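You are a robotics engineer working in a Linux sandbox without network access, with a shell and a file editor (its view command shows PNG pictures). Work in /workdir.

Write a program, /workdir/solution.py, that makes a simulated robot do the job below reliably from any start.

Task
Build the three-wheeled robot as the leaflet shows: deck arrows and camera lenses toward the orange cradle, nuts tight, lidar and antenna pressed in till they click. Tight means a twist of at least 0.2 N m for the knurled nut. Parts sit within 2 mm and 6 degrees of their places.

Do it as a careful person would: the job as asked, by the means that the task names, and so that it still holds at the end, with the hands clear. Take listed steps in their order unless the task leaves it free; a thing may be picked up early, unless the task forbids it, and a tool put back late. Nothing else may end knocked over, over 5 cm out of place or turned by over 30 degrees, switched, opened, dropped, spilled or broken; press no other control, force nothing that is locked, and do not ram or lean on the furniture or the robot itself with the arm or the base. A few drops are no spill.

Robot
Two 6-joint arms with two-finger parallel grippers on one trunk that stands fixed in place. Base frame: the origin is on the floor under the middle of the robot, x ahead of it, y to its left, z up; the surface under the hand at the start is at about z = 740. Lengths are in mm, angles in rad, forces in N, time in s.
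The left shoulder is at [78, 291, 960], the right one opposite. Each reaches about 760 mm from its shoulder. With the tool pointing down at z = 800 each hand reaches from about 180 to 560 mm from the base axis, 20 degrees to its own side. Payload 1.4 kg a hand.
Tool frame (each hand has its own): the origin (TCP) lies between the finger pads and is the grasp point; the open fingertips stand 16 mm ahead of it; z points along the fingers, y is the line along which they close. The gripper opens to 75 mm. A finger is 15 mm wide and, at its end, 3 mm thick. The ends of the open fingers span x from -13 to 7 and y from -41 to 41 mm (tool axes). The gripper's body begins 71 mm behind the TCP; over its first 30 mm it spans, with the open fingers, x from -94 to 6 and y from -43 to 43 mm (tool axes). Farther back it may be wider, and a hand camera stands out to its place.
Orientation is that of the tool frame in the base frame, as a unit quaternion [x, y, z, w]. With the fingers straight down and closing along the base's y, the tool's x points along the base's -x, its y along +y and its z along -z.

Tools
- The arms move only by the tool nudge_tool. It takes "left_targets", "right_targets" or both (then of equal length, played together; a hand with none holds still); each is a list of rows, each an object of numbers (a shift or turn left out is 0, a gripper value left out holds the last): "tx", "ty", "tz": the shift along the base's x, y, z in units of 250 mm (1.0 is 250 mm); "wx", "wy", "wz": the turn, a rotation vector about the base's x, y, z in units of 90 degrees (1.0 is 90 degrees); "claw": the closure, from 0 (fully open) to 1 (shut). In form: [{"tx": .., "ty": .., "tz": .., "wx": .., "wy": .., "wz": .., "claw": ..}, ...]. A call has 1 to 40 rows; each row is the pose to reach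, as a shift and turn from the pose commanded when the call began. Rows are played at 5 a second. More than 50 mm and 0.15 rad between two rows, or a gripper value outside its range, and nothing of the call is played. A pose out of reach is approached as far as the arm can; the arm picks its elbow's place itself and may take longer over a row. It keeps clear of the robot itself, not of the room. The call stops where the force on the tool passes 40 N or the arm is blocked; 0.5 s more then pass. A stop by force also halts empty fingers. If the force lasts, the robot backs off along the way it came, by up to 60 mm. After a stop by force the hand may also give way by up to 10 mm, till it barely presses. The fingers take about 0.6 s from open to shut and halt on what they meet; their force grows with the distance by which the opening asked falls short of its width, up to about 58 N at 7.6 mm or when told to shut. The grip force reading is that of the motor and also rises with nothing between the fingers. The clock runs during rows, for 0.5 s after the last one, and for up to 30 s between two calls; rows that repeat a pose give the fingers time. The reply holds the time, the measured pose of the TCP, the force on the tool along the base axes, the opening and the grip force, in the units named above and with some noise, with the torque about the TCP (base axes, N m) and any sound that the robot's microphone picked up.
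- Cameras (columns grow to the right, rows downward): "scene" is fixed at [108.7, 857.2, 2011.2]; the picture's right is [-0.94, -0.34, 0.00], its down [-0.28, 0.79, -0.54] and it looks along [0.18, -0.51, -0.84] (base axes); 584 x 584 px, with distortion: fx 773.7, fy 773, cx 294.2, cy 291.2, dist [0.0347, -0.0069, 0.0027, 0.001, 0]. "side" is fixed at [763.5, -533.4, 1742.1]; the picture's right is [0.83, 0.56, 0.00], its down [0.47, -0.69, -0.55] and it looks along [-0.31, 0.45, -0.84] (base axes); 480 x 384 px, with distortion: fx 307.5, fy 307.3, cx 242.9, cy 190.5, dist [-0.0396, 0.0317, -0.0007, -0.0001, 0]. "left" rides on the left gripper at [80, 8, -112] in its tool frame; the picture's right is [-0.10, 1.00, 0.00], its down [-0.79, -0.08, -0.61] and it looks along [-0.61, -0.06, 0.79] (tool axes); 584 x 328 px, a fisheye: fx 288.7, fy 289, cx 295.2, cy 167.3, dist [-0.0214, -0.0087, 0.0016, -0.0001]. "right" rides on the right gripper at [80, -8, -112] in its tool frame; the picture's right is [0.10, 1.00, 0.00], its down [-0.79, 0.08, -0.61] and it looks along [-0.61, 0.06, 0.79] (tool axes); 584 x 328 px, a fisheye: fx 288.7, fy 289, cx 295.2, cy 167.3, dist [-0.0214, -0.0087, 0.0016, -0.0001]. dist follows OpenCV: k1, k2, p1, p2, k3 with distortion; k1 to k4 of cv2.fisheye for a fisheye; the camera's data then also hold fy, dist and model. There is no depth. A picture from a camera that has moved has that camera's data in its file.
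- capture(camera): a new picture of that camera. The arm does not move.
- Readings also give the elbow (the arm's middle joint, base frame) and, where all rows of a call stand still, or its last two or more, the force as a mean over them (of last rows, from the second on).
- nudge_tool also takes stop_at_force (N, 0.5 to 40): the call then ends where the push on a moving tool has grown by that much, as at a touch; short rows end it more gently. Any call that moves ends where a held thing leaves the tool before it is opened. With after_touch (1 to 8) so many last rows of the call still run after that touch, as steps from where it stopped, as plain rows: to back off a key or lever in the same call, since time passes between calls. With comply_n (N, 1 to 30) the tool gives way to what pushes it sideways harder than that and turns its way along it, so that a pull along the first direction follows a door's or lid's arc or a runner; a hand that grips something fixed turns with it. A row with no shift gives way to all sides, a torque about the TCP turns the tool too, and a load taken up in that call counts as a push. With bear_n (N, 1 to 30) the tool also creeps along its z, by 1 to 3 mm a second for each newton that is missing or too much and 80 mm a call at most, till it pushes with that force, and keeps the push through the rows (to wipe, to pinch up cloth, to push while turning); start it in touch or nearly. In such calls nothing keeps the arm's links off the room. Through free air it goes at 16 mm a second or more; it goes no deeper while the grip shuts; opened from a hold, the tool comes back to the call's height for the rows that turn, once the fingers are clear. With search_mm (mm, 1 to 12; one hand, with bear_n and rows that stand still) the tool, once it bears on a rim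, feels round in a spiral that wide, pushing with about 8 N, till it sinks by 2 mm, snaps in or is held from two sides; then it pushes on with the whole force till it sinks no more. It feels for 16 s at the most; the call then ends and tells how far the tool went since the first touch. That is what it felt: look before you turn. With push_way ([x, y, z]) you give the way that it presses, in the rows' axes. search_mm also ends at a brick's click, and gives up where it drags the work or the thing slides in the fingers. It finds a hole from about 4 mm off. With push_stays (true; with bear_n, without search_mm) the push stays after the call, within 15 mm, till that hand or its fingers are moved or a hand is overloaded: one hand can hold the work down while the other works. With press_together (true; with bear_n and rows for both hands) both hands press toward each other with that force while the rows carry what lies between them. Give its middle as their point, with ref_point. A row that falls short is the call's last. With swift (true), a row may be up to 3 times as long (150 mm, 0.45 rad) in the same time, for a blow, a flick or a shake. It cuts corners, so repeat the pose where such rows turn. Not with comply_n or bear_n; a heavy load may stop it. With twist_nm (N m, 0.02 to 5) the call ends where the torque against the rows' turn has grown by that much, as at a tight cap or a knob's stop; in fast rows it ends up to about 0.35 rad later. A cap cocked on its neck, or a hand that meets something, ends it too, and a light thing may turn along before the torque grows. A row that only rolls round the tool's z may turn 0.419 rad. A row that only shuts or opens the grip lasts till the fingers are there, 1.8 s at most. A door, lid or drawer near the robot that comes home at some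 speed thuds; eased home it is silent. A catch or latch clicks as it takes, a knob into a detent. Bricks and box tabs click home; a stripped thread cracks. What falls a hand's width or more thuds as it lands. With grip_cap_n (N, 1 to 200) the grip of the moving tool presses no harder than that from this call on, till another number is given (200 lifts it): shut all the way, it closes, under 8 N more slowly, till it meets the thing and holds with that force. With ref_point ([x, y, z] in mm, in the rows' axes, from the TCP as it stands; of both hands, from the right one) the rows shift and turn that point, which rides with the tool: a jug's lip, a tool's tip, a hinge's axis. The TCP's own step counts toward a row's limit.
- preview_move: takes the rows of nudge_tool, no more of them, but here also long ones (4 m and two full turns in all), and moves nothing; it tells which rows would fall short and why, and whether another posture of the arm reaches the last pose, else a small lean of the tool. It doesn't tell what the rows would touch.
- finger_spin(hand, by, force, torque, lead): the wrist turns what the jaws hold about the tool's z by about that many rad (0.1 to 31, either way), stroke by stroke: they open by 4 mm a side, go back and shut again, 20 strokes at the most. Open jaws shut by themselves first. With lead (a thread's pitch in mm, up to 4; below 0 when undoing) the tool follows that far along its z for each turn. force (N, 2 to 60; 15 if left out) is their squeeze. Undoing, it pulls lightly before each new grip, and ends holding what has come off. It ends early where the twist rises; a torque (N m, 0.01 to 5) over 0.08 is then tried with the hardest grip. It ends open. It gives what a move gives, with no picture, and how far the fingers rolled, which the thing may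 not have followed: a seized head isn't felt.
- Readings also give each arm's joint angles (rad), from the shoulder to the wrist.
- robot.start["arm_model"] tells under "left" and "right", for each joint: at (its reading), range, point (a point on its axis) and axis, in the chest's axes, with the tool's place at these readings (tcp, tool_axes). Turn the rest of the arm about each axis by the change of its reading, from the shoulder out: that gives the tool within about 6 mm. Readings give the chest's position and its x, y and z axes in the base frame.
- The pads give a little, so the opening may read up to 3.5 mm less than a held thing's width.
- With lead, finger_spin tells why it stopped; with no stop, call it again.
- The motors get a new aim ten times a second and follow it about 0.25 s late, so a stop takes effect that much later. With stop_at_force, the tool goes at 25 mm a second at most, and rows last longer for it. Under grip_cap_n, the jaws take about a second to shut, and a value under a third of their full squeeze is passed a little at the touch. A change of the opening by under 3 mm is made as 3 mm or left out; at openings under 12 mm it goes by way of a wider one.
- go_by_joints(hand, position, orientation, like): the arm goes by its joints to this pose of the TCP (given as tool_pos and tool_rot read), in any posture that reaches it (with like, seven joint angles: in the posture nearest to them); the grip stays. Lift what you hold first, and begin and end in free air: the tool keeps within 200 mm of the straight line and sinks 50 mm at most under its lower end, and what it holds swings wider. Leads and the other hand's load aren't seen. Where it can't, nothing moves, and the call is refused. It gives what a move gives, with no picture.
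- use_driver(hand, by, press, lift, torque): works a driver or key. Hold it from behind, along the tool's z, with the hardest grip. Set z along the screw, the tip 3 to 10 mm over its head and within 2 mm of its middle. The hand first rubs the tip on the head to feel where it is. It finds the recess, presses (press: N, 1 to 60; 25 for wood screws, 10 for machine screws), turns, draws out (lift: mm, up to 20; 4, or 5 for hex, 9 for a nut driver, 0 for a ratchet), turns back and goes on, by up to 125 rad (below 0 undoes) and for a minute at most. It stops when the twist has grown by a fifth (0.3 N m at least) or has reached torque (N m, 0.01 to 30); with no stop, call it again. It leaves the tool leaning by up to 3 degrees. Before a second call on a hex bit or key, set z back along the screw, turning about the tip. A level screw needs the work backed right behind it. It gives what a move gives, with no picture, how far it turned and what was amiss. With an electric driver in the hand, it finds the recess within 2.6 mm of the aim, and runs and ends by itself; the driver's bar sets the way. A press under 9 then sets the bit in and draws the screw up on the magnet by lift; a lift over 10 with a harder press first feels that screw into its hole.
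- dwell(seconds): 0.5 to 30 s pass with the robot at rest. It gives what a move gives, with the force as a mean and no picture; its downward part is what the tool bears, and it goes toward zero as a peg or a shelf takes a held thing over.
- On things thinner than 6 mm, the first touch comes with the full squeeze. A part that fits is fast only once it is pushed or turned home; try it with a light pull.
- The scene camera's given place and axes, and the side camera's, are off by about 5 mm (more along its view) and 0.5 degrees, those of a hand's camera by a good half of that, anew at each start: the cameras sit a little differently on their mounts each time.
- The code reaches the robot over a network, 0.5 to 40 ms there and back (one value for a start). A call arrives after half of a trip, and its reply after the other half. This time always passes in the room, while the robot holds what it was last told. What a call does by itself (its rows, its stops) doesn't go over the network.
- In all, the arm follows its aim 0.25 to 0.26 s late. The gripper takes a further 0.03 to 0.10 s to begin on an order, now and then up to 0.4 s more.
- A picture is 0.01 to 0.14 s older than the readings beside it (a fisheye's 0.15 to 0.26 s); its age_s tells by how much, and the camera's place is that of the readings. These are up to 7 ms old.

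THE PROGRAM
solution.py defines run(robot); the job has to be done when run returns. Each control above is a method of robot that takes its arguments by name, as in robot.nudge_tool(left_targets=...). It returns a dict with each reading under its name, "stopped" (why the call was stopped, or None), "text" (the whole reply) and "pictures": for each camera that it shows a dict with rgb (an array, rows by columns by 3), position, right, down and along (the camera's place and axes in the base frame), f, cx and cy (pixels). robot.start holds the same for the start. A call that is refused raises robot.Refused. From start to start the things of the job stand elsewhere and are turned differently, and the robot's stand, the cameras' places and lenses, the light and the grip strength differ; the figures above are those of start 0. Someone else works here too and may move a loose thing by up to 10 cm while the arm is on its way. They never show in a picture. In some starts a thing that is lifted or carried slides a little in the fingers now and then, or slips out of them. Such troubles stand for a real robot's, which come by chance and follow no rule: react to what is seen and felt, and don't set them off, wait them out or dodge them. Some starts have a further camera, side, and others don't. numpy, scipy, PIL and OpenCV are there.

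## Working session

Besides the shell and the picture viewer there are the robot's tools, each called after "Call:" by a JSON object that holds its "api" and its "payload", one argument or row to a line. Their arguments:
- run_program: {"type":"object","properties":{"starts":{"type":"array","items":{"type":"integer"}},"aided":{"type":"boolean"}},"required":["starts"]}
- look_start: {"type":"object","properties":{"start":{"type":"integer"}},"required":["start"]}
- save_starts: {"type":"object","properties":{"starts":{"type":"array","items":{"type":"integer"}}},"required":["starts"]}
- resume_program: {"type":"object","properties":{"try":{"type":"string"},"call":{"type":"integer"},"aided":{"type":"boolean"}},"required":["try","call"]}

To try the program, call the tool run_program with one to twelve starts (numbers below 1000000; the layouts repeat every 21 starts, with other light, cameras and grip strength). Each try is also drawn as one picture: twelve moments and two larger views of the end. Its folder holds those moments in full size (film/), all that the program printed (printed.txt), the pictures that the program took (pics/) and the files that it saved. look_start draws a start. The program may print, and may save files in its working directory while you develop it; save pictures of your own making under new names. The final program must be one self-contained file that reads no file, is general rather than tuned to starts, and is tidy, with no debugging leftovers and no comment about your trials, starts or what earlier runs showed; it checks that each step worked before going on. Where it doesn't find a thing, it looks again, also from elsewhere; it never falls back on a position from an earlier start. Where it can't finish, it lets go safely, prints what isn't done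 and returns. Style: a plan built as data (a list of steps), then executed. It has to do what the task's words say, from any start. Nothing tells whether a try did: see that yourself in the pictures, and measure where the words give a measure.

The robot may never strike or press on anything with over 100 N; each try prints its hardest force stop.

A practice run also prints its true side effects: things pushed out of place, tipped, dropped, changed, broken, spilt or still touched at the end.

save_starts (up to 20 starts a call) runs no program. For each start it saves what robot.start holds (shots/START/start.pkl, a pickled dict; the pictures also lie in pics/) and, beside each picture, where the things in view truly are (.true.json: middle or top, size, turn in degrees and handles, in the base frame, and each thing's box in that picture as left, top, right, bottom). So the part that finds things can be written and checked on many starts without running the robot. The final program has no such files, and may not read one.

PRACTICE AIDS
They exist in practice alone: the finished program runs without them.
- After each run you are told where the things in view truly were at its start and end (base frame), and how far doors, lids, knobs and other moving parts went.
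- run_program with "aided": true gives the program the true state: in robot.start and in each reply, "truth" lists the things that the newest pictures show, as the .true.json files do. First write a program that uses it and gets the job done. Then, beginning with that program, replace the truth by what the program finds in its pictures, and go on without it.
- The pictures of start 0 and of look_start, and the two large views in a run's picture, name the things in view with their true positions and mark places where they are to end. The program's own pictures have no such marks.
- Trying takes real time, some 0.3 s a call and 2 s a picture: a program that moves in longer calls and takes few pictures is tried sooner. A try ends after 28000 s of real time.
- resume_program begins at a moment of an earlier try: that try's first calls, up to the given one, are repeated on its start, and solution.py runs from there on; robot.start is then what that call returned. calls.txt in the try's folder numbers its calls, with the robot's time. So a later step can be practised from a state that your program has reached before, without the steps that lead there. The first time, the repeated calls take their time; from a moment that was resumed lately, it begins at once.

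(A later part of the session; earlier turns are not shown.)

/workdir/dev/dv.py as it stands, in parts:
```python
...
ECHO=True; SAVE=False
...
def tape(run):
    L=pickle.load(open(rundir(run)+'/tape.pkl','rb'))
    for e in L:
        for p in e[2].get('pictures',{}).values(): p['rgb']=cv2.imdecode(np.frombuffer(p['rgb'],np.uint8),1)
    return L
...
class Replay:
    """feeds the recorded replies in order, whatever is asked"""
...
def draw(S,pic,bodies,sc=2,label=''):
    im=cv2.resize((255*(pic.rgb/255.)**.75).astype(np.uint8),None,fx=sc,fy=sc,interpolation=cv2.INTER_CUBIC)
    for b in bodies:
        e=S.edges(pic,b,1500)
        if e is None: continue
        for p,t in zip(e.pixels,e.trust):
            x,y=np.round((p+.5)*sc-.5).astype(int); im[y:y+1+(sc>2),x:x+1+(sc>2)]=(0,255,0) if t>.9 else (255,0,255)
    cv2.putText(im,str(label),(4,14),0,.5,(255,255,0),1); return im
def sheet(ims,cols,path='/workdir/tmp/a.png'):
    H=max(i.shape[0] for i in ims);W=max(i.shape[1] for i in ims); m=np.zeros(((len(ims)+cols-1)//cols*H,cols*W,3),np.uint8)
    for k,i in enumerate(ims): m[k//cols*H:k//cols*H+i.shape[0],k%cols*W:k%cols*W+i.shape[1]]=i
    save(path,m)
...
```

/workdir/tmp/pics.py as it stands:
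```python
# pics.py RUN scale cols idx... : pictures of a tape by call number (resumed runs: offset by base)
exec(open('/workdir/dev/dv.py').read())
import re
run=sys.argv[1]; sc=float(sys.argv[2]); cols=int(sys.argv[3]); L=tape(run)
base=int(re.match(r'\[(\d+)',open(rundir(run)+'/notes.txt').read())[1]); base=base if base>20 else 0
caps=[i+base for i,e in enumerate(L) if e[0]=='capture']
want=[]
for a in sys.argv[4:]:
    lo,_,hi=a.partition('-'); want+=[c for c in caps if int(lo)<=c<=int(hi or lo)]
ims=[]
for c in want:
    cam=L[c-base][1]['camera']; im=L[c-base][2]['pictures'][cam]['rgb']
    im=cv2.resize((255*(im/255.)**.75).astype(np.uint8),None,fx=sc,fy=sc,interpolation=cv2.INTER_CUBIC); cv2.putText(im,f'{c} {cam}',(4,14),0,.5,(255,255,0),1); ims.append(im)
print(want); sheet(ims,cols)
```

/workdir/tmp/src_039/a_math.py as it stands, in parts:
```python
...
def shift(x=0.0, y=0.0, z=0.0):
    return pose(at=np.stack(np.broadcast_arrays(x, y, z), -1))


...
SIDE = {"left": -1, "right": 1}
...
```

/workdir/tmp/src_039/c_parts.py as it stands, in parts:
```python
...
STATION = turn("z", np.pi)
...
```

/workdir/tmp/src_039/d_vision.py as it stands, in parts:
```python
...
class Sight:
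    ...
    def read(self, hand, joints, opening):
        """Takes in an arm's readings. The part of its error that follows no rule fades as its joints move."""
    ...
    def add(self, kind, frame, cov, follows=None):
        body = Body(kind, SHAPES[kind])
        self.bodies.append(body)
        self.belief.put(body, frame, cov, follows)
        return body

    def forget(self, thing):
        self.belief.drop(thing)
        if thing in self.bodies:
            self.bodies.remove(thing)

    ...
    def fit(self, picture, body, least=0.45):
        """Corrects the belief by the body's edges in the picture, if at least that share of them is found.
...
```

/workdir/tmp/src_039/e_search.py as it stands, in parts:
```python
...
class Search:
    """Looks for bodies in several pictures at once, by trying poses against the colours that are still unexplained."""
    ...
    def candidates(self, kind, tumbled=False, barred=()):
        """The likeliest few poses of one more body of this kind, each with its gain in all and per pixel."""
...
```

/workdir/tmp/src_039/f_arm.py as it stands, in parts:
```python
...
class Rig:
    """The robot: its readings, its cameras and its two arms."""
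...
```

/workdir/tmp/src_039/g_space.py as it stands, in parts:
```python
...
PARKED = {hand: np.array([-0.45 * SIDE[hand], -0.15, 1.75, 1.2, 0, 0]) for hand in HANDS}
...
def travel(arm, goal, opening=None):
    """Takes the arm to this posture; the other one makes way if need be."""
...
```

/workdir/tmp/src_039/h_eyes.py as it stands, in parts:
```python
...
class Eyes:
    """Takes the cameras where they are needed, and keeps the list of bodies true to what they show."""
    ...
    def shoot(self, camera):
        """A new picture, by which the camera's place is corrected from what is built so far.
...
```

View /workdir/runs/039_start138/film.png

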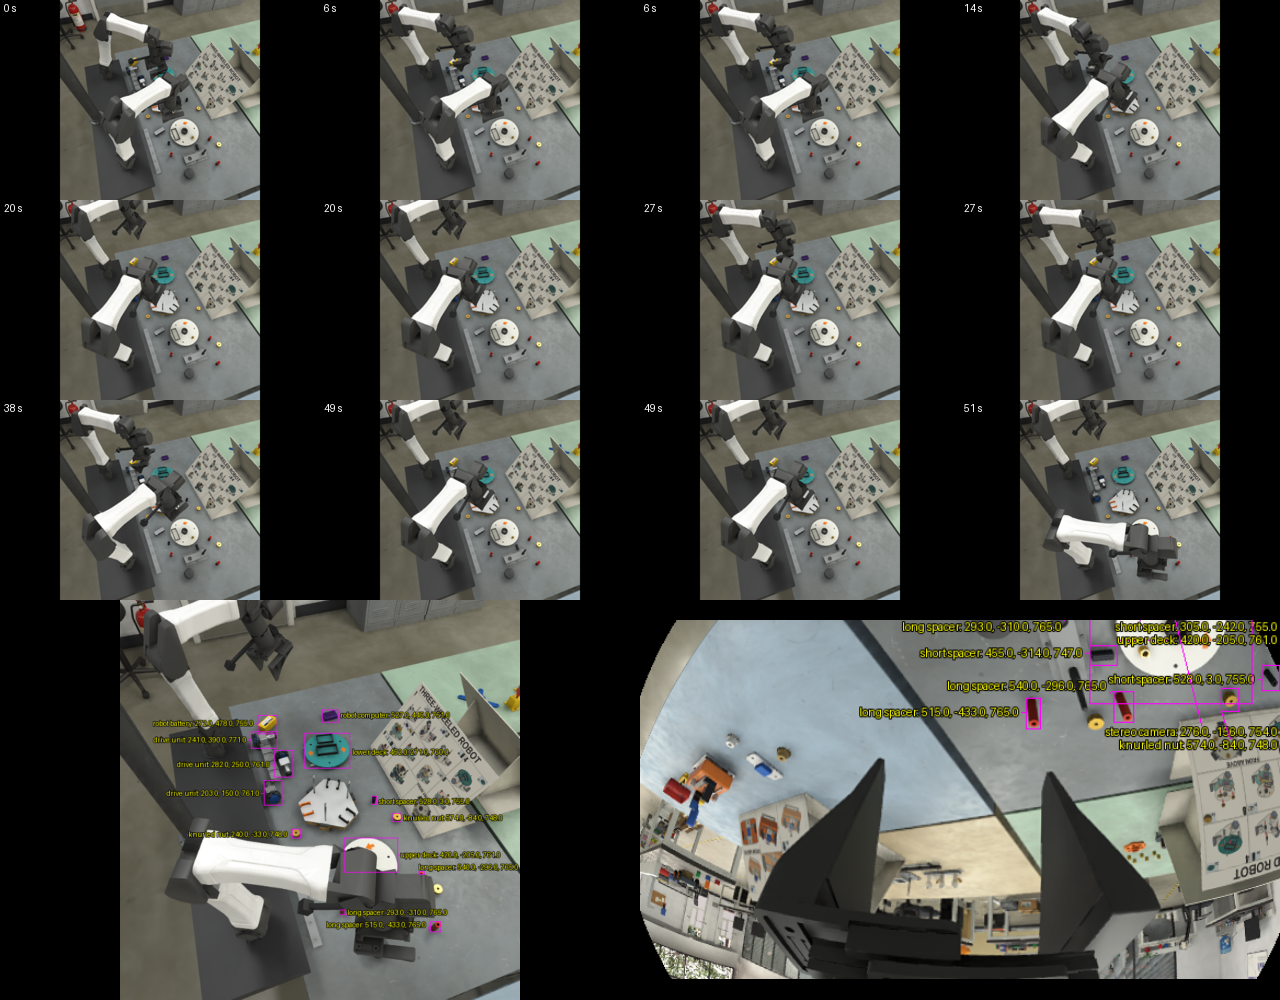

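```bash
cd /workdir; cat src/e_search.py
```

```text
# ---------------------------------------------------------------- finding bodies

class Canvas:
    """A picture, with how well the bodies known so far explain each of its pixels."""

    def __init__(self, sight, picture, skip=None):
        self.picture, self.shades, self.skip = picture, shades(picture.tones), skip
        self.grid = np.stack(np.meshgrid(*(np.arange(0.5, n, 2) for n in picture.size)), -1)
        self.rays = picture.rays(self.grid)
        self.shown = picture.shows(self.grid)
        self.layers = np.dstack([self.shades, np.zeros(self.shades.shape[:2], np.float32)])
        self.depth = np.zeros(self.shown.shape, np.float32)
        self.bench = np.zeros(self.shown.shape, bool)
        self.paint(sight)

    def paint(self, sight, body=None):
        """Works out what to expect, all over or round one body."""
        self.camera = sight.where(self.picture)
        low, high = np.zeros(2, int), np.array(self.shown.shape[::-1])
        if body:
            pixels = self.picture.pixels(carry(inverse(self.camera) @ sight.where(body), body.shape.edge_points)) / 2
            low, high = np.maximum(low, pixels.min(0).astype(int) - 4), np.minimum(high, pixels.max(0).astype(int) + 5)
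        if (high <= low).any():
            return
        part, full = np.s_[low[1]:high[1], low[0]:high[0]], np.s_[2 * low[1]:2 * high[1], 2 * low[0]:2 * high[0]]
        rays = self.rays.reshape(*self.shown.shape, 3)[part]
        depth, material, normal = sight.cast(self.picture, rays.reshape(-1, 3), self.skip)
        depth, material = depth.reshape(rays.shape[:2]), material.reshape(rays.shape[:2])
        self.depth[part] = cv2.erode(depth.astype(np.float32), np.ones((3, 3))) * self.shown[part]
        self.bench[part] = ~np.isin(material, [MATERIAL[name] for name in ("unknown", "gripper", "paper")])
        seen = self.shades[full]
        expected = np.dstack([shades(lit(material, normal[:, 2].reshape(depth.shape))), material]).astype(np.float32)
        expected = np.pad(expected.repeat(2, 0).repeat(2, 1), ((2, 2), (2, 2), (0, 0)), "edge")
        beside = [expected[i:i + seen.shape[0], j:j + seen.shape[1]] for i, j in ((2, 2), (0, 0), (0, 4), (4, 0), (4, 4))]
        best = explained(seen, beside[0][..., :3], beside[0][..., 3].astype(int))
        for other in beside[1:]:
            differs = abs(other - beside[0]).max(2) > 0.1
            best[differs] = np.maximum(best[differs], explained(seen[differs], other[differs, :3], other[differs, 3].astype(int)))
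        self.layers[full + (3,)] = best

    def clues(self, material):
        """Lines of sight, to what is known there, of the pixels that look like this material and are not explained; and weights."""
        layers = self.layers[:2 * self.shown.shape[0]:2, :2 * self.shown.shape[1]:2]
        best = np.max([likeness(layers[..., :3], shades(lit(material, np.array(upness))), material) for upness in (0.0, 1.0)], 0)
        gain = np.clip(best - layers[..., 3] - 1, 0, 3) * (self.bench & (self.depth > 60))
        index = np.flatnonzero(gain)
        depth = self.depth.ravel()[index]
        return self.rays[index] @ self.camera[:3, :3].T * depth[:, None], gain.ravel()[index] * depth / self.picture.focal[0]

    def gains(self, shape, frames, count):
        """For each pose of the shape, the gain in log likelihood over the pixels that it would cover, and their number.

        The fewer points of its skin are used, the rougher the poses are taken to be, and the less a mismatch costs.
        """
        relative = (inverse(self.camera) @ frames).astype(np.float32)
        out = np.zeros((2, len(frames)))
        middles = relative[:, :3, :3] @ shape.middle + relative[:, :3, 3]
        reach = 1.3 * shape.radius * self.picture.focal[0] / norm(middles, axis=1)
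        near = np.flatnonzero(self.picture.shows(self.picture.pixels(middles), -reach[:, None], False))
        if len(near):
            turned = np.swapaxes(relative[near, :3, :3], 1, 2)
            points = shape.skin[:count].astype(np.float32) @ turned + relative[near, None, :3, 3]
            depth, pixels = norm(points, axis=2), self.picture.pixels(points)
            facing = -(shape.skin_normals[:count].astype(np.float32) @ turned * points).sum(2) / depth
            free = cv2.remap(self.depth, *np.moveaxis(pixels / 2 - 0.25, 2, 0).astype(np.float32), cv2.INTER_NEAREST)
            area = np.maximum(facing, 0) * (free > depth - 12) * (self.picture.focal[0] / np.maximum(depth, 250)) ** 2
            area *= shape.skin_areas(count)
            seen, material = sample(self.layers, pixels), shape.skin_materials[:count]
            expected = shades(lit(material, frames[near, 2, :3] @ shape.skin_normals[:count].T))
            gain = np.clip(likeness(seen[..., :3], expected, material) - seen[..., 3], -min(4, count / 40), 6)
            out[:, near] = (gain * area).sum(1), area.sum(1)
        return out

    def align(self, sight, body, cov):
        """The twist, of those that this covariance allows, that best lays the body on its colours."""
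        frame, root, random = sight.where(body), np.linalg.cholesky(cov), sight.random

        def merit(crowd):
            gain, area = self.gains(body.shape, twisted(frame, crowd @ root.T), 250)
            return gain - 0.02 * np.median(area) * (crowd ** 2).sum(1)

        crowd = random.normal(size=(500, 6)) * random.uniform(0.5, 1.6, (500, 1))
        crowd = crowd[np.argsort(-merit(crowd))[:60]]
        for _ in range(24):
            a, b, c = (random.permutation(crowd) for _ in range(3))
            crowd = np.vstack([crowd, a + random.uniform(0.2, 0.9, (60, 1)) * (b - c)])
            crowd = crowd[np.argsort(-merit(crowd))[:60]]
        return root @ crowd[0]


class Search:
    """Looks for bodies in several pictures at once, by trying poses against the colours that are still unexplained."""

    def __init__(self, sight, pictures, hints=None):
        self.sight, self.random, self.hints = sight, sight.random, hints or {}
        self.canvases = [Canvas(sight, picture) for picture in pictures]

    def merit(self, kind, frames, count):
        """Gain of each pose, in which a tilt or a place above the bench counts a little against it, and gain per pixel."""
        gain, area = sum(canvas.gains(SHAPES[kind], frames, count) for canvas in self.canvases)
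        lift = self.lift(kind, frames)
        tilt = np.arccos(np.clip(frames[:, 2, :3] @ KINDS[kind].stances[:, 2, :3].T, -1, 1)).min(1)
        doubt = 0.02 * np.minimum(lift, 4) + 0.002 * lift + 0.05 * (tilt / KINDS[kind].tilts) ** 2
        inside = self.sight.on_bench(frames[:, :3, 3], -30)
        return np.where(inside, gain - np.minimum(abs(gain), 10000) * doubt, -np.inf), gain / np.maximum(area, 1)

    @staticmethod
    def lift(kind, frames):
        return (frames[:, 2, :3] @ SHAPES[kind].corners.T).min(1) + frames[:, 2, 3] - BENCH

    def guesses(self, kind, material, count, stances):
        """Poses that put a point of this material on an unexplained pixel of its colour."""
        shape = SHAPES[kind]
        clues = [canvas.clues(material) for canvas in self.canvases]
        weights = np.concatenate([weight for _, weight in clues]).astype(float)
        if not len(weights):
            return np.zeros((0, 4, 4))
        pick = self.random.choice(len(weights), count, p=weights / weights.sum())
        ways = np.vstack([way for way, _ in clues])[pick]
        origins = np.repeat([canvas.camera[:3, 3] for canvas in self.canvases], [len(way) for way, _ in clues], 0)[pick]
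        frames = turn("z", KINDS[kind].swing * self.random.uniform(-1, 1, count)) @ self.random.choice(stances, count)
        raised = self.random.exponential(8 if len(stances) < 4 else 30, count) * (self.random.random(count) < 0.3)
        beneath = np.clip((origins + ways)[:, 2] - BENCH, 0, STUD_TOP) * (self.random.random(count) < 0.5 * bool(self.hints))
        frames[:, 2, 3] = KINDS[kind].raised * np.where(beneath > 12, beneath, raised) - self.lift(kind, frames)
        ways = unit(ways)
        choices = self.random.choice(np.flatnonzero(shape.skin_materials == material), (count, 4))
        facing = np.einsum("nij,nkj,ni->nk", frames[:, :3, :3], shape.skin_normals[choices], ways)
        points = np.einsum("nij,nj->ni", frames[:, :3, :3], shape.skin[choices[np.arange(count), facing.argmin(1)]])
        run = (frames[:, 2, 3] + points[:, 2] - origins[:, 2]) / np.minimum(ways[:, 2], -0.05)
        frames[:, :2, 3] = (origins + ways * run[:, None] - points)[:, :2]
        return frames

    def shaken(self, kind, frames, size, count):
        """So many poses near each of these, the first being the pose itself."""
        shape, known = SHAPES[kind], KINDS[kind]
        sigma = np.array([shape.radius, shape.radius, 25 * known.raised, 5 * known.tilts, 5 * known.tilts, 1.5]) * size
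        twists = self.random.normal(size=(len(frames), count, 6)) * sigma * (self.random.random((len(frames), count, 6)) < 0.6)
        twists[:, 0] = 0
        twists, frames = twists.reshape(-1, 6), frames.repeat(count, 0)
        out = self.turned(kind, frames, spin(twists[:, 3:]))
        out[:, :3, 3] += twists[:, :3]
        lift = self.lift(kind, out)
        out[:, 2, 3] -= np.where((lift < 0) | (self.random.random(len(out)) < 0.2) & twists.any(1), lift, 0)
        return out

    @staticmethod
    def turned(kind, frames, rotations):
        middle = SHAPES[kind].middle
        turned = rotations @ frames[..., :3, :3]
        return pose(turned, frames[..., :3, 3] + (frames[..., :3, :3] - turned) @ middle)

    def refined(self, kind, frames, rounds):
        for keep, size, count in rounds:
            tried = self.shaken(kind, frames[:keep], size, 28)
            merit = self.merit(kind, tried, count)[0].reshape(-1, 28)
            frames = tried.reshape(-1, 28, 4, 4)[np.arange(len(merit)), merit.argmax(1)][np.argsort(-merit.max(1))]
        return frames

    def distinct(self, kind, frames, apart, angle, count):
        """The first few of these poses that differ from all before them in place or, turns that don't matter aside, in angle."""
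        chosen = frames[:1]
        for frame in frames[1:]:
            likeness = np.einsum("nij,kij->nk", chosen[:, :3, :3], (frame @ KINDS[kind].turns)[:, :3, :3]).max(1)
            near = norm(chosen[:, :3, 3] - frame[:3, 3], axis=1) < apart
            if len(chosen) < count and not (near & (likeness > 1 + 2 * np.cos(angle))).any():
                chosen = np.concatenate([chosen, frame[None]])
        return chosen

    def candidates(self, kind, tumbled=False, barred=()):
        """The likeliest few poses of one more body of this kind, each with its gain in all and per pixel."""
        known, radius = KINDS[kind], SHAPES[kind].radius
        stances, areas = np.concatenate([known.stances, TUMBLES]) if tumbled else known.stances, SHAPES[kind].material_areas
        materials = np.flatnonzero((areas > 0.08 * areas.max()) & (np.arange(len(areas)) != MATERIAL["unknown"]))
        frames = np.concatenate([*(self.guesses(kind, material, 1400 // len(materials), stances) for material in materials),
                                 self.hints.get(kind, np.zeros((0, 4, 4)))])
        for place in barred:
            frames = frames[norm(frames[:, :3, 3] - place, axis=1) > 1.5 * radius]
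        if not len(frames):
            return []
        frames = self.distinct(kind, frames[np.argsort(-self.merit(kind, frames, 48)[0])[:300]], radius, 0.9, 18)
        frames = self.refined(kind, frames, [(18, 0.25, 64), (14, 0.15, 96)])
        frames = self.refined(kind, self.distinct(kind, frames, radius / 2, 0.4, 6), [(6, 0.1, 128), (6, 0.05, 200)])
        if len(known.turns) < len(ROUND):
            turns, first = turn("z", np.linspace(-1, 1, 90) * known.swing), frames[0, :3, :3]
            around = np.concatenate([self.turned(kind, frames[:1], axes @ turns[:, :3, :3] @ axes.T) for axes in (np.eye(3), first)])
            around = around[np.argsort(-self.merit(kind, around, 400)[0])]
            frames = np.concatenate([frames[:4], self.distinct(kind, around, radius, 0.4, 4)])
        frames = self.refined(kind, frames, [(8, 0.06, 300), (6, 0.04, 400)])
        frames = self.refined(kind, self.distinct(kind, frames, radius / 2, 0.4, 4), [(4, 0.025, 400), (4, 0.015, 400)])
        return [found for found in zip(frames, *self.merit(kind, frames, 700)) if found[1] > 40 and found[2] > 0.1]

    def fitted(self, kind, frame, most):
        """Adds a body and fits it to the pictures that show it best; gives it with the share of its edges that they show."""
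        known, size = KINDS[kind], 2 + SHAPES[kind].radius / 40
        tilt = np.degrees(known.tilts)
        body = self.sight.add(kind, frame, spread(size, size, 0.1 + 3 * known.raised, tilt, tilt, 4))
        areas = np.array([canvas.gains(body.shape, frame[None], 100)[1, 0] for canvas in self.canvases])
        shares = [self.sight.fit(self.canvases[k].picture, body, 0.33) for k in np.argsort(-areas)[:most] if areas[k] > 15]
        shares = [share for share in shares if share is not None]
        return body, sum(shares) / (len(shares) + 0.2)

    def find(self, kind):
        """Adds the body of this kind whose colours and edges are likeliest to the belief; None if there is no likely one."""
        sight, barred = self.sight, []
        for attempt in range(3):
            tried = []
            for frame, gain, per_pixel in self.candidates(kind, attempt == 1, barred if attempt == 2 else ()):
                before = sight.belief.copy()
                body, share = self.fitted(kind, frame, 4)
                tried.append((share + 0.1 * np.log(gain), share, sight.where(body)))
                note("  candidate", kind, frame[:3, 3], gain, per_pixel, share)  #dbg
                barred.append(frame[:3, 3])
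                sight.forget(body)
                sight.belief = before
                if share > 0.66:
                    break
            _, share, frame = max(tried, key=lambda trial: trial[0], default=(0, 0, None))
            if share > 0.36:
                body, _ = self.fitted(kind, frame, 8)
                for canvas in self.canvases:
                    canvas.paint(sight, body)
                return body
        return None
```

```bash
cd /workdir; python tmp/pics.py 039 1 2 1-30; cat dev/dv.py | head -60; python - <<'E'
exec(open('/workdir/dev/dv.py').read())
L=tape('039')
for i,e in enumerate(L):
    r=e[2]
    print(i,e[0],{k:(len(v) if isinstance(v,list) else v) for k,v in e[1].items()}, r.get('left_joint angles'), r.get('right_joint angles'), r.get('right_tool_pos'))
E
```

```text
[3, 6, 9, 13, 16, 19, 22, 25]
import sys,pickle,glob,json,time,os
sys.path.insert(0,'/workdir/dev')
for f in sorted(glob.glob('/workdir/src/*.py'))+['/workdir/dev/tail.py']: exec(compile(open(f).read(),f,'exec'))
from base import runlog,pics,load,things,save
ECHO=True; SAVE=False
def rundir(run):
    a=str(run).split('_'); return glob.glob(f'/workdir/runs/{int(a[0]):03d}_'+('start'+a[1] if len(a)>1 else '*'))[0]
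def tape(run):
    L=pickle.load(open(rundir(run)+'/tape.pkl','rb'))
    for e in L:
        for p in e[2].get('pictures',{}).values(): p['rgb']=cv2.imdecode(np.frombuffer(p['rgb'],np.uint8),1)
    return L
def state(run,n): return thaw(open(f'{rundir(run)}/state_{n}.bin','rb').read())
class Replay:
    """feeds the recorded replies in order, whatever is asked"""
    class Refused(Exception): pass
    class End(BaseException): pass
    def __init__(s,L,i=0,stop=None): s.L=L; s.i=i; s.start=L[i][2]; s.stop=stop or len(L)-1
    def __getattr__(s,name):
        def call(**kw):
            if s.i>=s.stop: raise Replay.End()
            s.i+=1; e=s.L[s.i]
            assert e[0]==name and set(e[1])>={k for k in kw if 'targets' in k} and e[1].get('camera')==kw.get('camera'),(s.i,e[0],list(e[1]),name,list(kw))
            return e[2]
        return call
def rd(S,r):
    for h in HANDS:
        q=np.array(r[h+'_joint angles']); s=SIDE[h]; q=np.array([s*q[0],q[1],q[3],q[4],s*(q[5]-np.pi/2),s*q[6]])
        S.read(h,q,r[h+'_gripper_width'])
def draw(S,pic,bodies,sc=2,label=''):
    im=cv2.resize((255*(pic.rgb/255.)**.75).astype(np.uint8),None,fx=sc,fy=sc,interpolation=cv2.INTER_CUBIC)
    for b in bodies:
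        e=S.edges(pic,b,1500)
        if e is None: continue
        for p,t in zip(e.pixels,e.trust):
            x,y=np.round((p+.5)*sc-.5).astype(int); im[y:y+1+(sc>2),x:x+1+(sc>2)]=(0,255,0) if t>.9 else (255,0,255)
    cv2.putText(im,str(label),(4,14),0,.5,(255,255,0),1); return im
def sheet(ims,cols,path='/workdir/tmp/a.png'):
    H=max(i.shape[0] for i in ims);W=max(i.shape[1] for i in ims); m=np.zeros(((len(ims)+cols-1)//cols*H,cols*W,3),np.uint8)
    for k,i in enumerate(ims): m[k//cols*H:k//cols*H+i.shape[0],k%cols*W:k%cols*W+i.shape[1]]=i
    save(path,m)
def truthpose(t):
    n=t['name']; c=np.array(t['centre']); Y=turn('z',radians(t['yaw'])); P=pose(at=c)@Y
    if n=='drive unit': return 'drive',P@turn('y',-radians(min(t['tilt'],11.5)))@shift(6)
    if 'spacer' in n: return n.split()[0],P@turn('x',radians(t['tilt']))
    if 'deck' in n: return n.split()[0],P@turn('z',-np.pi/2)@shift(z=-t['size'][2]/2)
    k={'robot battery':'battery','robot computer':'computer','stereo camera':'stereo','knurled nut':'nut'}[n]
    return k,P@turn('z',-np.pi/2)@shift(z=-t['size'][2]/2)
CENTRES={0:(425,-20),4:(475,-70),6:(475,30)}
def centre(lay):
    if lay%21 in CENTRES: return CENTRES[lay%21]
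    c=[t['centre'] for t in things(lay%21) if t['name']=='upper deck'][0]; return c[0]-45,c[1]+235

def views(run):
    """yields (index, camera, picture data, last readings) and every reading in between via cb"""
    L=tape(run); return L
class Feed:
    """walks a tape: readings go into the rig, pictures are returned"""
    def __init__(s,run,rig=None,i=0):
        s.L=tape(run); s.i=i; s.start=s.L[0][2]; s.rig=rig or Rig(s); s.S=s.rig.sight
0 start {} [0.536, 0.267, 0.0, 1.52, 1.351, 1.583, 0.527] [0.45, 0.12, 0.0, 1.702, 1.319, 1.557, 0.443] [288.8, -166.0, 979.4]
1 nudge_tool {'left_targets': 8} [0.6, -0.154, 0.0, 1.74, 1.197, 1.564, -0.005] [0.45, 0.12, 0.0, 1.702, 1.318, 1.557, 0.443] [288.9, -166.0, 979.4]
2 dwell {'seconds': 0.5} [0.6, -0.154, 0.0, 1.74, 1.197, 1.564, -0.007] [0.45, 0.12, 0.0, 1.702, 1.318, 1.557, 0.443] [288.9, -166.0, 979.4]
3 capture {'camera': 'left'} None None None
4 nudge_tool {'right_targets': 8} [0.6, -0.154, 0.0, 1.742, 1.196, 1.564, -0.007] [0.604, -0.159, 0.0, 1.749, 1.194, 1.576, -0.003] [280.5, -149.2, 1035.3]
5 dwell {'seconds': 0.5} [0.6, -0.154, 0.0, 1.742, 1.196, 1.564, -0.007] [0.604, -0.159, 0.0, 1.749, 1.194, 1.578, -0.005] [280.5, -149.3, 1035.2]
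6 capture {'camera': 'right'} None None None
7 nudge_tool {'left_targets': 5} [0.803, -0.152, 0.0, 1.749, 1.19, 1.578, 0.002] [0.606, -0.159, 0.0, 1.751, 1.194, 1.578, -0.005] [280.3, -149.2, 1034.9]
8 dwell {'seconds': 0.5} [0.805, -0.152, 0.0, 1.749, 1.19, 1.578, 0.002] [0.606, -0.159, 0.0, 1.751, 1.194, 1.578, -0.005] [280.2, -149.2, 1034.8]
9 capture {'camera': 'left'} None None None
10 nudge_tool {'left_targets': 12} [-0.457, -0.161, 0.0, 1.756, 1.199, 1.571, 0.026] [0.606, -0.159, 0.0, 1.752, 1.194, 1.578, -0.005] [280.1, -149.2, 1034.8]
11 nudge_tool {'right_targets': 5} [-0.457, -0.161, 0.0, 1.758, 1.199, 1.571, 0.026] [0.801, -0.147, 0.0, 1.752, 1.189, 1.562, 0.007] [245.7, -105.5, 1032.0]
12 dwell {'seconds': 0.5} [-0.457, -0.161, 0.0, 1.758, 1.199, 1.571, 0.026] [0.801, -0.147, 0.0, 1.751, 1.189, 1.562, 0.007] [245.8, -105.4, 1032.1]
13 capture {'camera': 'right'} None None None
14 nudge_tool {'left_targets': 10} [0.407, -0.155, 0.0, 1.756, 1.203, 1.546, -0.002] [0.803, -0.147, 0.0, 1.749, 1.187, 1.562, 0.007] [246.1, -104.7, 1032.7]
15 dwell {'seconds': 0.5} [0.407, -0.155, 0.0, 1.756, 1.203, 1.546, -0.002] [0.803, -0.147, 0.0, 1.749, 1.187, 1.562, 0.007] [246.2, -104.6, 1032.8]
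16 capture {'camera': 'left'} None None None
17 nudge_tool {'right_targets': 6} [0.407, -0.155, 0.0, 1.756, 1.203, 1.546, -0.002] [0.393, -0.152, 0.0, 1.745, 1.21, 1.581, -0.005] [305.3, -200.3, 1033.8]
18 dwell {'seconds': 0.5} [0.407, -0.155, 0.0, 1.756, 1.203, 1.546, -0.002] [0.393, -0.152, 0.0, 1.747, 1.21, 1.581, -0.005] [305.2, -200.3, 1033.7]
19 capture {'camera': 'right'} None None None
20 nudge_tool {'left_targets': 5} [0.651, -0.154, 0.0, 1.749, 1.185, 1.573, -0.01] [0.393, -0.152, 0.0, 1.747, 1.21, 1.581, -0.005] [304.8, -200.6, 1033.5]
21 dwell {'seconds': 0.5} [0.651, -0.154, 0.0, 1.749, 1.185, 1.574, -0.01] [0.393, -0.152, 0.0, 1.747, 1.21, 1.581, -0.005] [304.8, -200.6, 1033.4]
22 capture {'camera': 'left'} None None None
23 nudge_tool {'right_targets': 5} [0.651, -0.152, 0.0, 1.747, 1.185, 1.574, -0.01] [0.656, -0.157, 0.0, 1.754, 1.192, 1.564, 0.007] [270.5, -135.7, 1034.0]
24 dwell {'seconds': 0.5} [0.651, -0.152, 0.0, 1.747, 1.185, 1.574, -0.01] [0.656, -0.157, 0.0, 1.756, 1.189, 1.564, 0.007] [270.8, -135.7, 1033.3]
25 capture {'camera': 'right'} None None None
26 nudge_tool {'left_targets': 11} [-0.456, -0.147, 0.0, 1.752, 1.206, 1.566, 0.023] [0.656, -0.159, 0.0, 1.758, 1.189, 1.564, 0.009] [270.4, -135.7, 1032.8]
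27 nudge_tool {'right_targets': 11} [-0.456, -0.147, 0.0, 1.752, 1.206, 1.566, 0.023] [-0.454, -0.152, 0.0, 1.751, 1.194, 1.599, -0.007] [298.0, -421.3, 1033.3]
```

View /workdir/tmp/a.png

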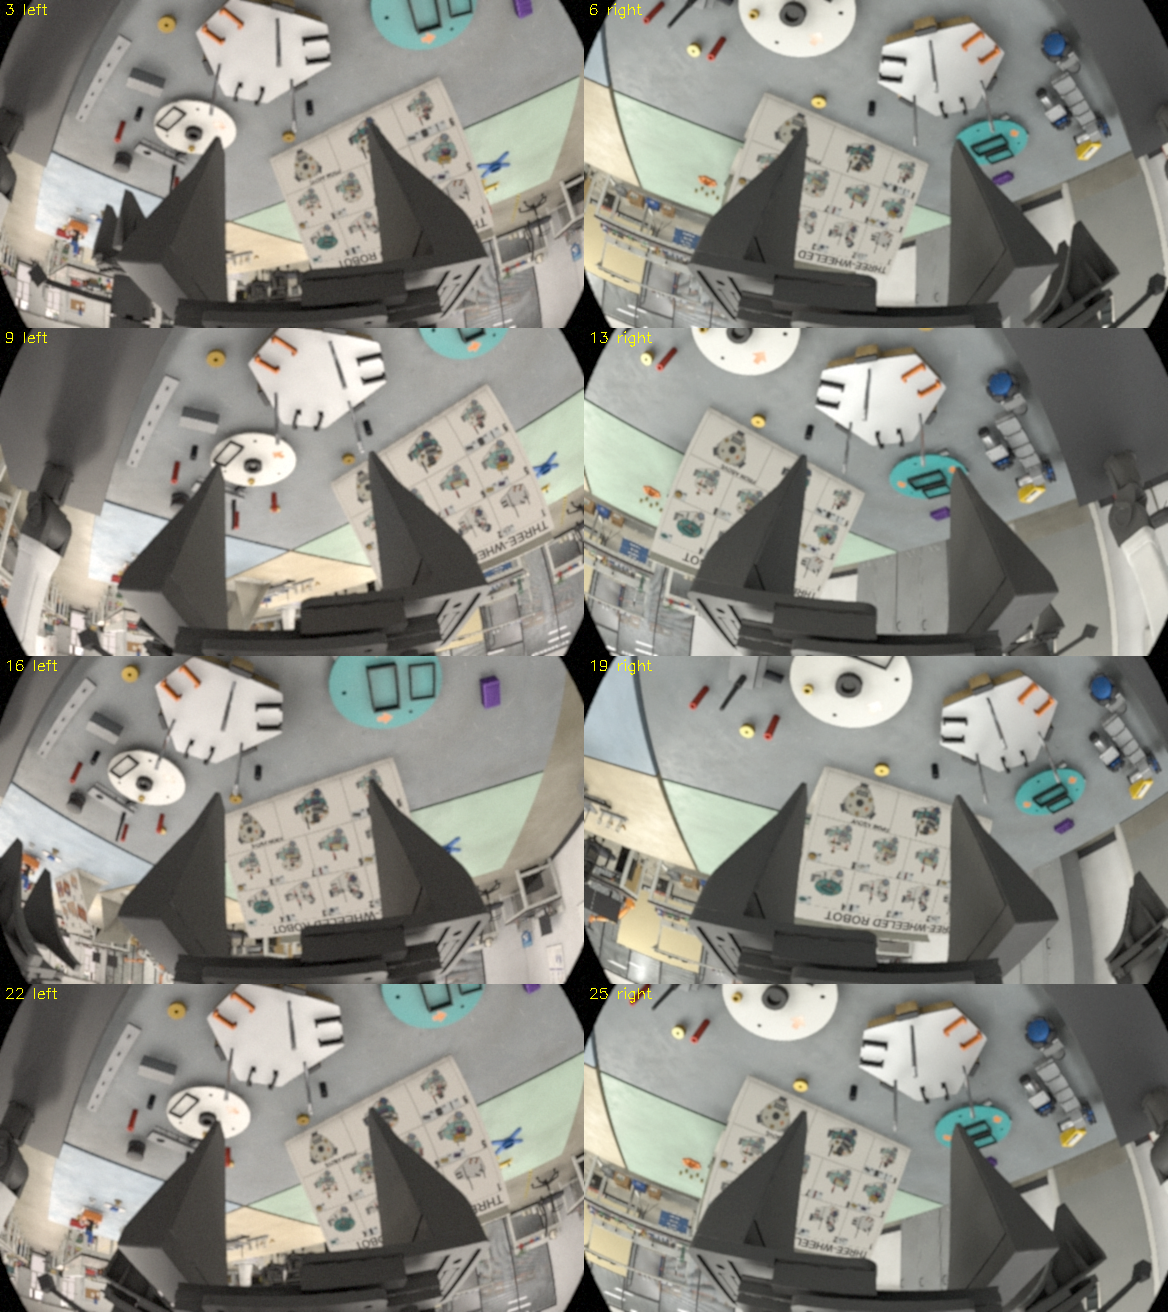

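```bash
cd /workdir; cat > tmp/k2.py <<'E'
import sys,re
exec(open('/workdir/dev/dv.py').read()); ECHO=False
run=sys.argv[1]; L=tape(run)
R=Replay(L,0,7); E=Eyes(Rig(R)); S=E.sight
try:
    pics_=[]
    for arm in E.rig.arms.values():
        travel(arm, PARKED[arm.hand] + (SIDE[arm.hand] * 1.05, 0, 0, 0, 0, 0)); pics_.append(E.shoot(arm.hand))
except Replay.End: pass
print(S.bench_colours)
for p in pics_:
    for f in S.fingers[p.camera][:2]: print(S.fit(p,f))
ims=[]
for p in pics_:
    c=Search(S,[p]).candidates('station')
    for fr,g,pp in c: print(p.camera,fr[:3,3],np.degrees(np.arctan2(fr[1,0],fr[0,0])),g,pp)
    b=S.add('station',c[0][0],np.eye(6)); ims.append(draw(S,p,[b],2)); S.forget(b)
    b=S.add('station',shift(425,30,0)@shift(z=c[0][0][2,3])@STATION,np.eye(6)); ims.append(draw(S,p,[b],2)); S.forget(b)
    print(p.rgb[60,340],p.tones[60,340],p.rgb[100,260],p.tones[100,260])
sheet(ims,2)
E
python tmp/k2.py 039; sed -n 1,70p src/c_parts.py
```

```text
{'left': array([137. , 138.5, 133. ]), 'right': array([141., 145., 139.])}
0.8659533492286897
0.9720647169700148
0.8515025674660729
0.8859386603131277
left [370.73  37.84 740.01] -175.35478072417524 8493.631829741767 0.7903531757887756
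left [366.32  50.4  740.01] 160.22050908479397 5385.992776881706 0.5509193293924439
left [284.86 132.15 740.02] -171.32473599106598 616.646000681148 0.1894333732539038
[123 122 118] [0.89 0.01 0.  ] [119 116 109] [0.84 0.02 0.02]
right [ 370.05 -238.7   740.01] 147.67872584801853 2020.0706556336227 0.5520970063575489
right [ 365.47 -252.98  740.01] -176.44791482969538 1424.435738639674 0.48021703236465724
[216 218 211] [1.52 0.02 0.  ] [135 140 136] [ 0.97 -0.   -0.01]
# ---------------------------------------------------------------- the kit, the station and the hand

STUD_OUT, STUD_TOP = 66.0, 131.0
THIRDS = turn("z", np.arange(3) * 2 * np.pi / 3)
STATION = turn("z", np.pi)
LYING = turn("y", np.pi / 2)
BENCH_AREA = np.array([(-235, -620), (465, 615)])
DECK_RACKS = np.array([(45, 235, 12), (45, -235, 12)])


def hexagon(far, near):
    half = (near - far / 2) / np.sin(np.pi / 3)
    return np.vstack(carry(THIRDS, [(far, -half, 0), (far, half, 0)]))[:, :2]


def cradle(material):
    return [box(xs, (side * inner, side * 22.2), (29.9, 41.3), material) for side in (-1, 1)
            for xs, inner in (((59.9, 96.2), 18.7), ((59.9, 63.3), 14.1), ((92.7, 96.2), 14.1))]


def rim(middle, half_x, half_y, top, material):
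    """A rectangular frame on a deck, given by its inner half sizes."""
    wall = 2.25
    x0, x1, y = middle - half_x, middle + half_x, half_y + wall
    return [box(xs, ys, (3.5, top), material) for xs, ys in (
        ((x0 - wall, x0), (-y, y)), ((x1, x1 + wall), (-y, y)),
        ((x0 - wall, x1 + wall), (half_y, y)), ((x0 - wall, x1 + wall), (-y, -half_y)))]


def deck(material, arrows):
    solids = [cylinder(86.05, 0, 3.5, material, sides=72),
              *threefold([cylinder(3.25, 1, 3.55, "hole", (-STUD_OUT, 0), sides=12)])]
    for x, y in arrows:
        solids += [prism([(x, y - 13.2), (x, y + 13.2), (x + 15.6, y)], 1, 3.6, "orange"),
                   box((x - 10.3, x), (y - 4.8, y + 4.8), (1, 3.6), "orange")]
    return solids


def spacer(half, material):
    return [cylinder(7, -half, half, material), cylinder(3.05, -half - 0.05, half + 0.05, "hole", sides=12)]


# Sections of a finger: z, x from, x to, gap to the pad's plane, thickness at the front and at the back.
FINGER = np.array([(14.3, -4.6, 6.6, 0, 2.7, 2), (-12.4, -28.9, 6.6, 0.35, 7.5, 3), (-40, -60, 7.1, 2.1, 18.4, 7)])


def finger(side):
    sections = [[(front, side * gap, z), (front, side * thick, z), (back, side * gap, z), (back, side * thin, z)]
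                for z, back, front, gap, thick, thin in FINGER]
    return [(np.array(a + b), "gripper") for a, b in zip(sections, sections[1:])]


def racks():
    """The racks on the bench, from the middle of the jig, in which the chassis' orange cradle points along -x."""
    solids = [box((-158, -121), (165, 385), (0, 16), "fixture"), box((-188, -163), (-406, -135), (0, 6), "fixture"),
              box((-20, 110), (-408, -372), (0, 14.5), "fixture"), box((-25, 115), (-418, -360), (0, 4), "fixture")]
    solids += [box((-5, 95), (y - 5, y + 5), (0, 12), "fixture") for y in (-280, -190, 190, 280)]
    solids += [cylinder(2.5, 6, 20, "steel", (-175, -155 - 46 * k), sides=8) for k in range(6)]
    return solids


CHASSIS = [prism(hexagon(96.7, 80), 25.9, 29.9, "plate"), *cradle("orange"), *threefold(cradle("black"))[6:],
           *threefold([cylinder(2.85, 29.9, 130.6, "steel", (-STUD_OUT, 0), sides=16)])]
JIG = [prism(hexagon(92.7, 75.8), 0, 25.9, "wood"),
       *threefold([box((-89.8, -81), (-14.75, 14.75), (26.4, 33.4), "dark"), box((-89.8, -75.8), (-14.75, 14.75), (0, 26.4), "wood")])]
SOLIDS = {
    "station": CHASSIS + JIG,
    "chassis": CHASSIS,
    "jig": JIG,
    "racks": racks(),
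```

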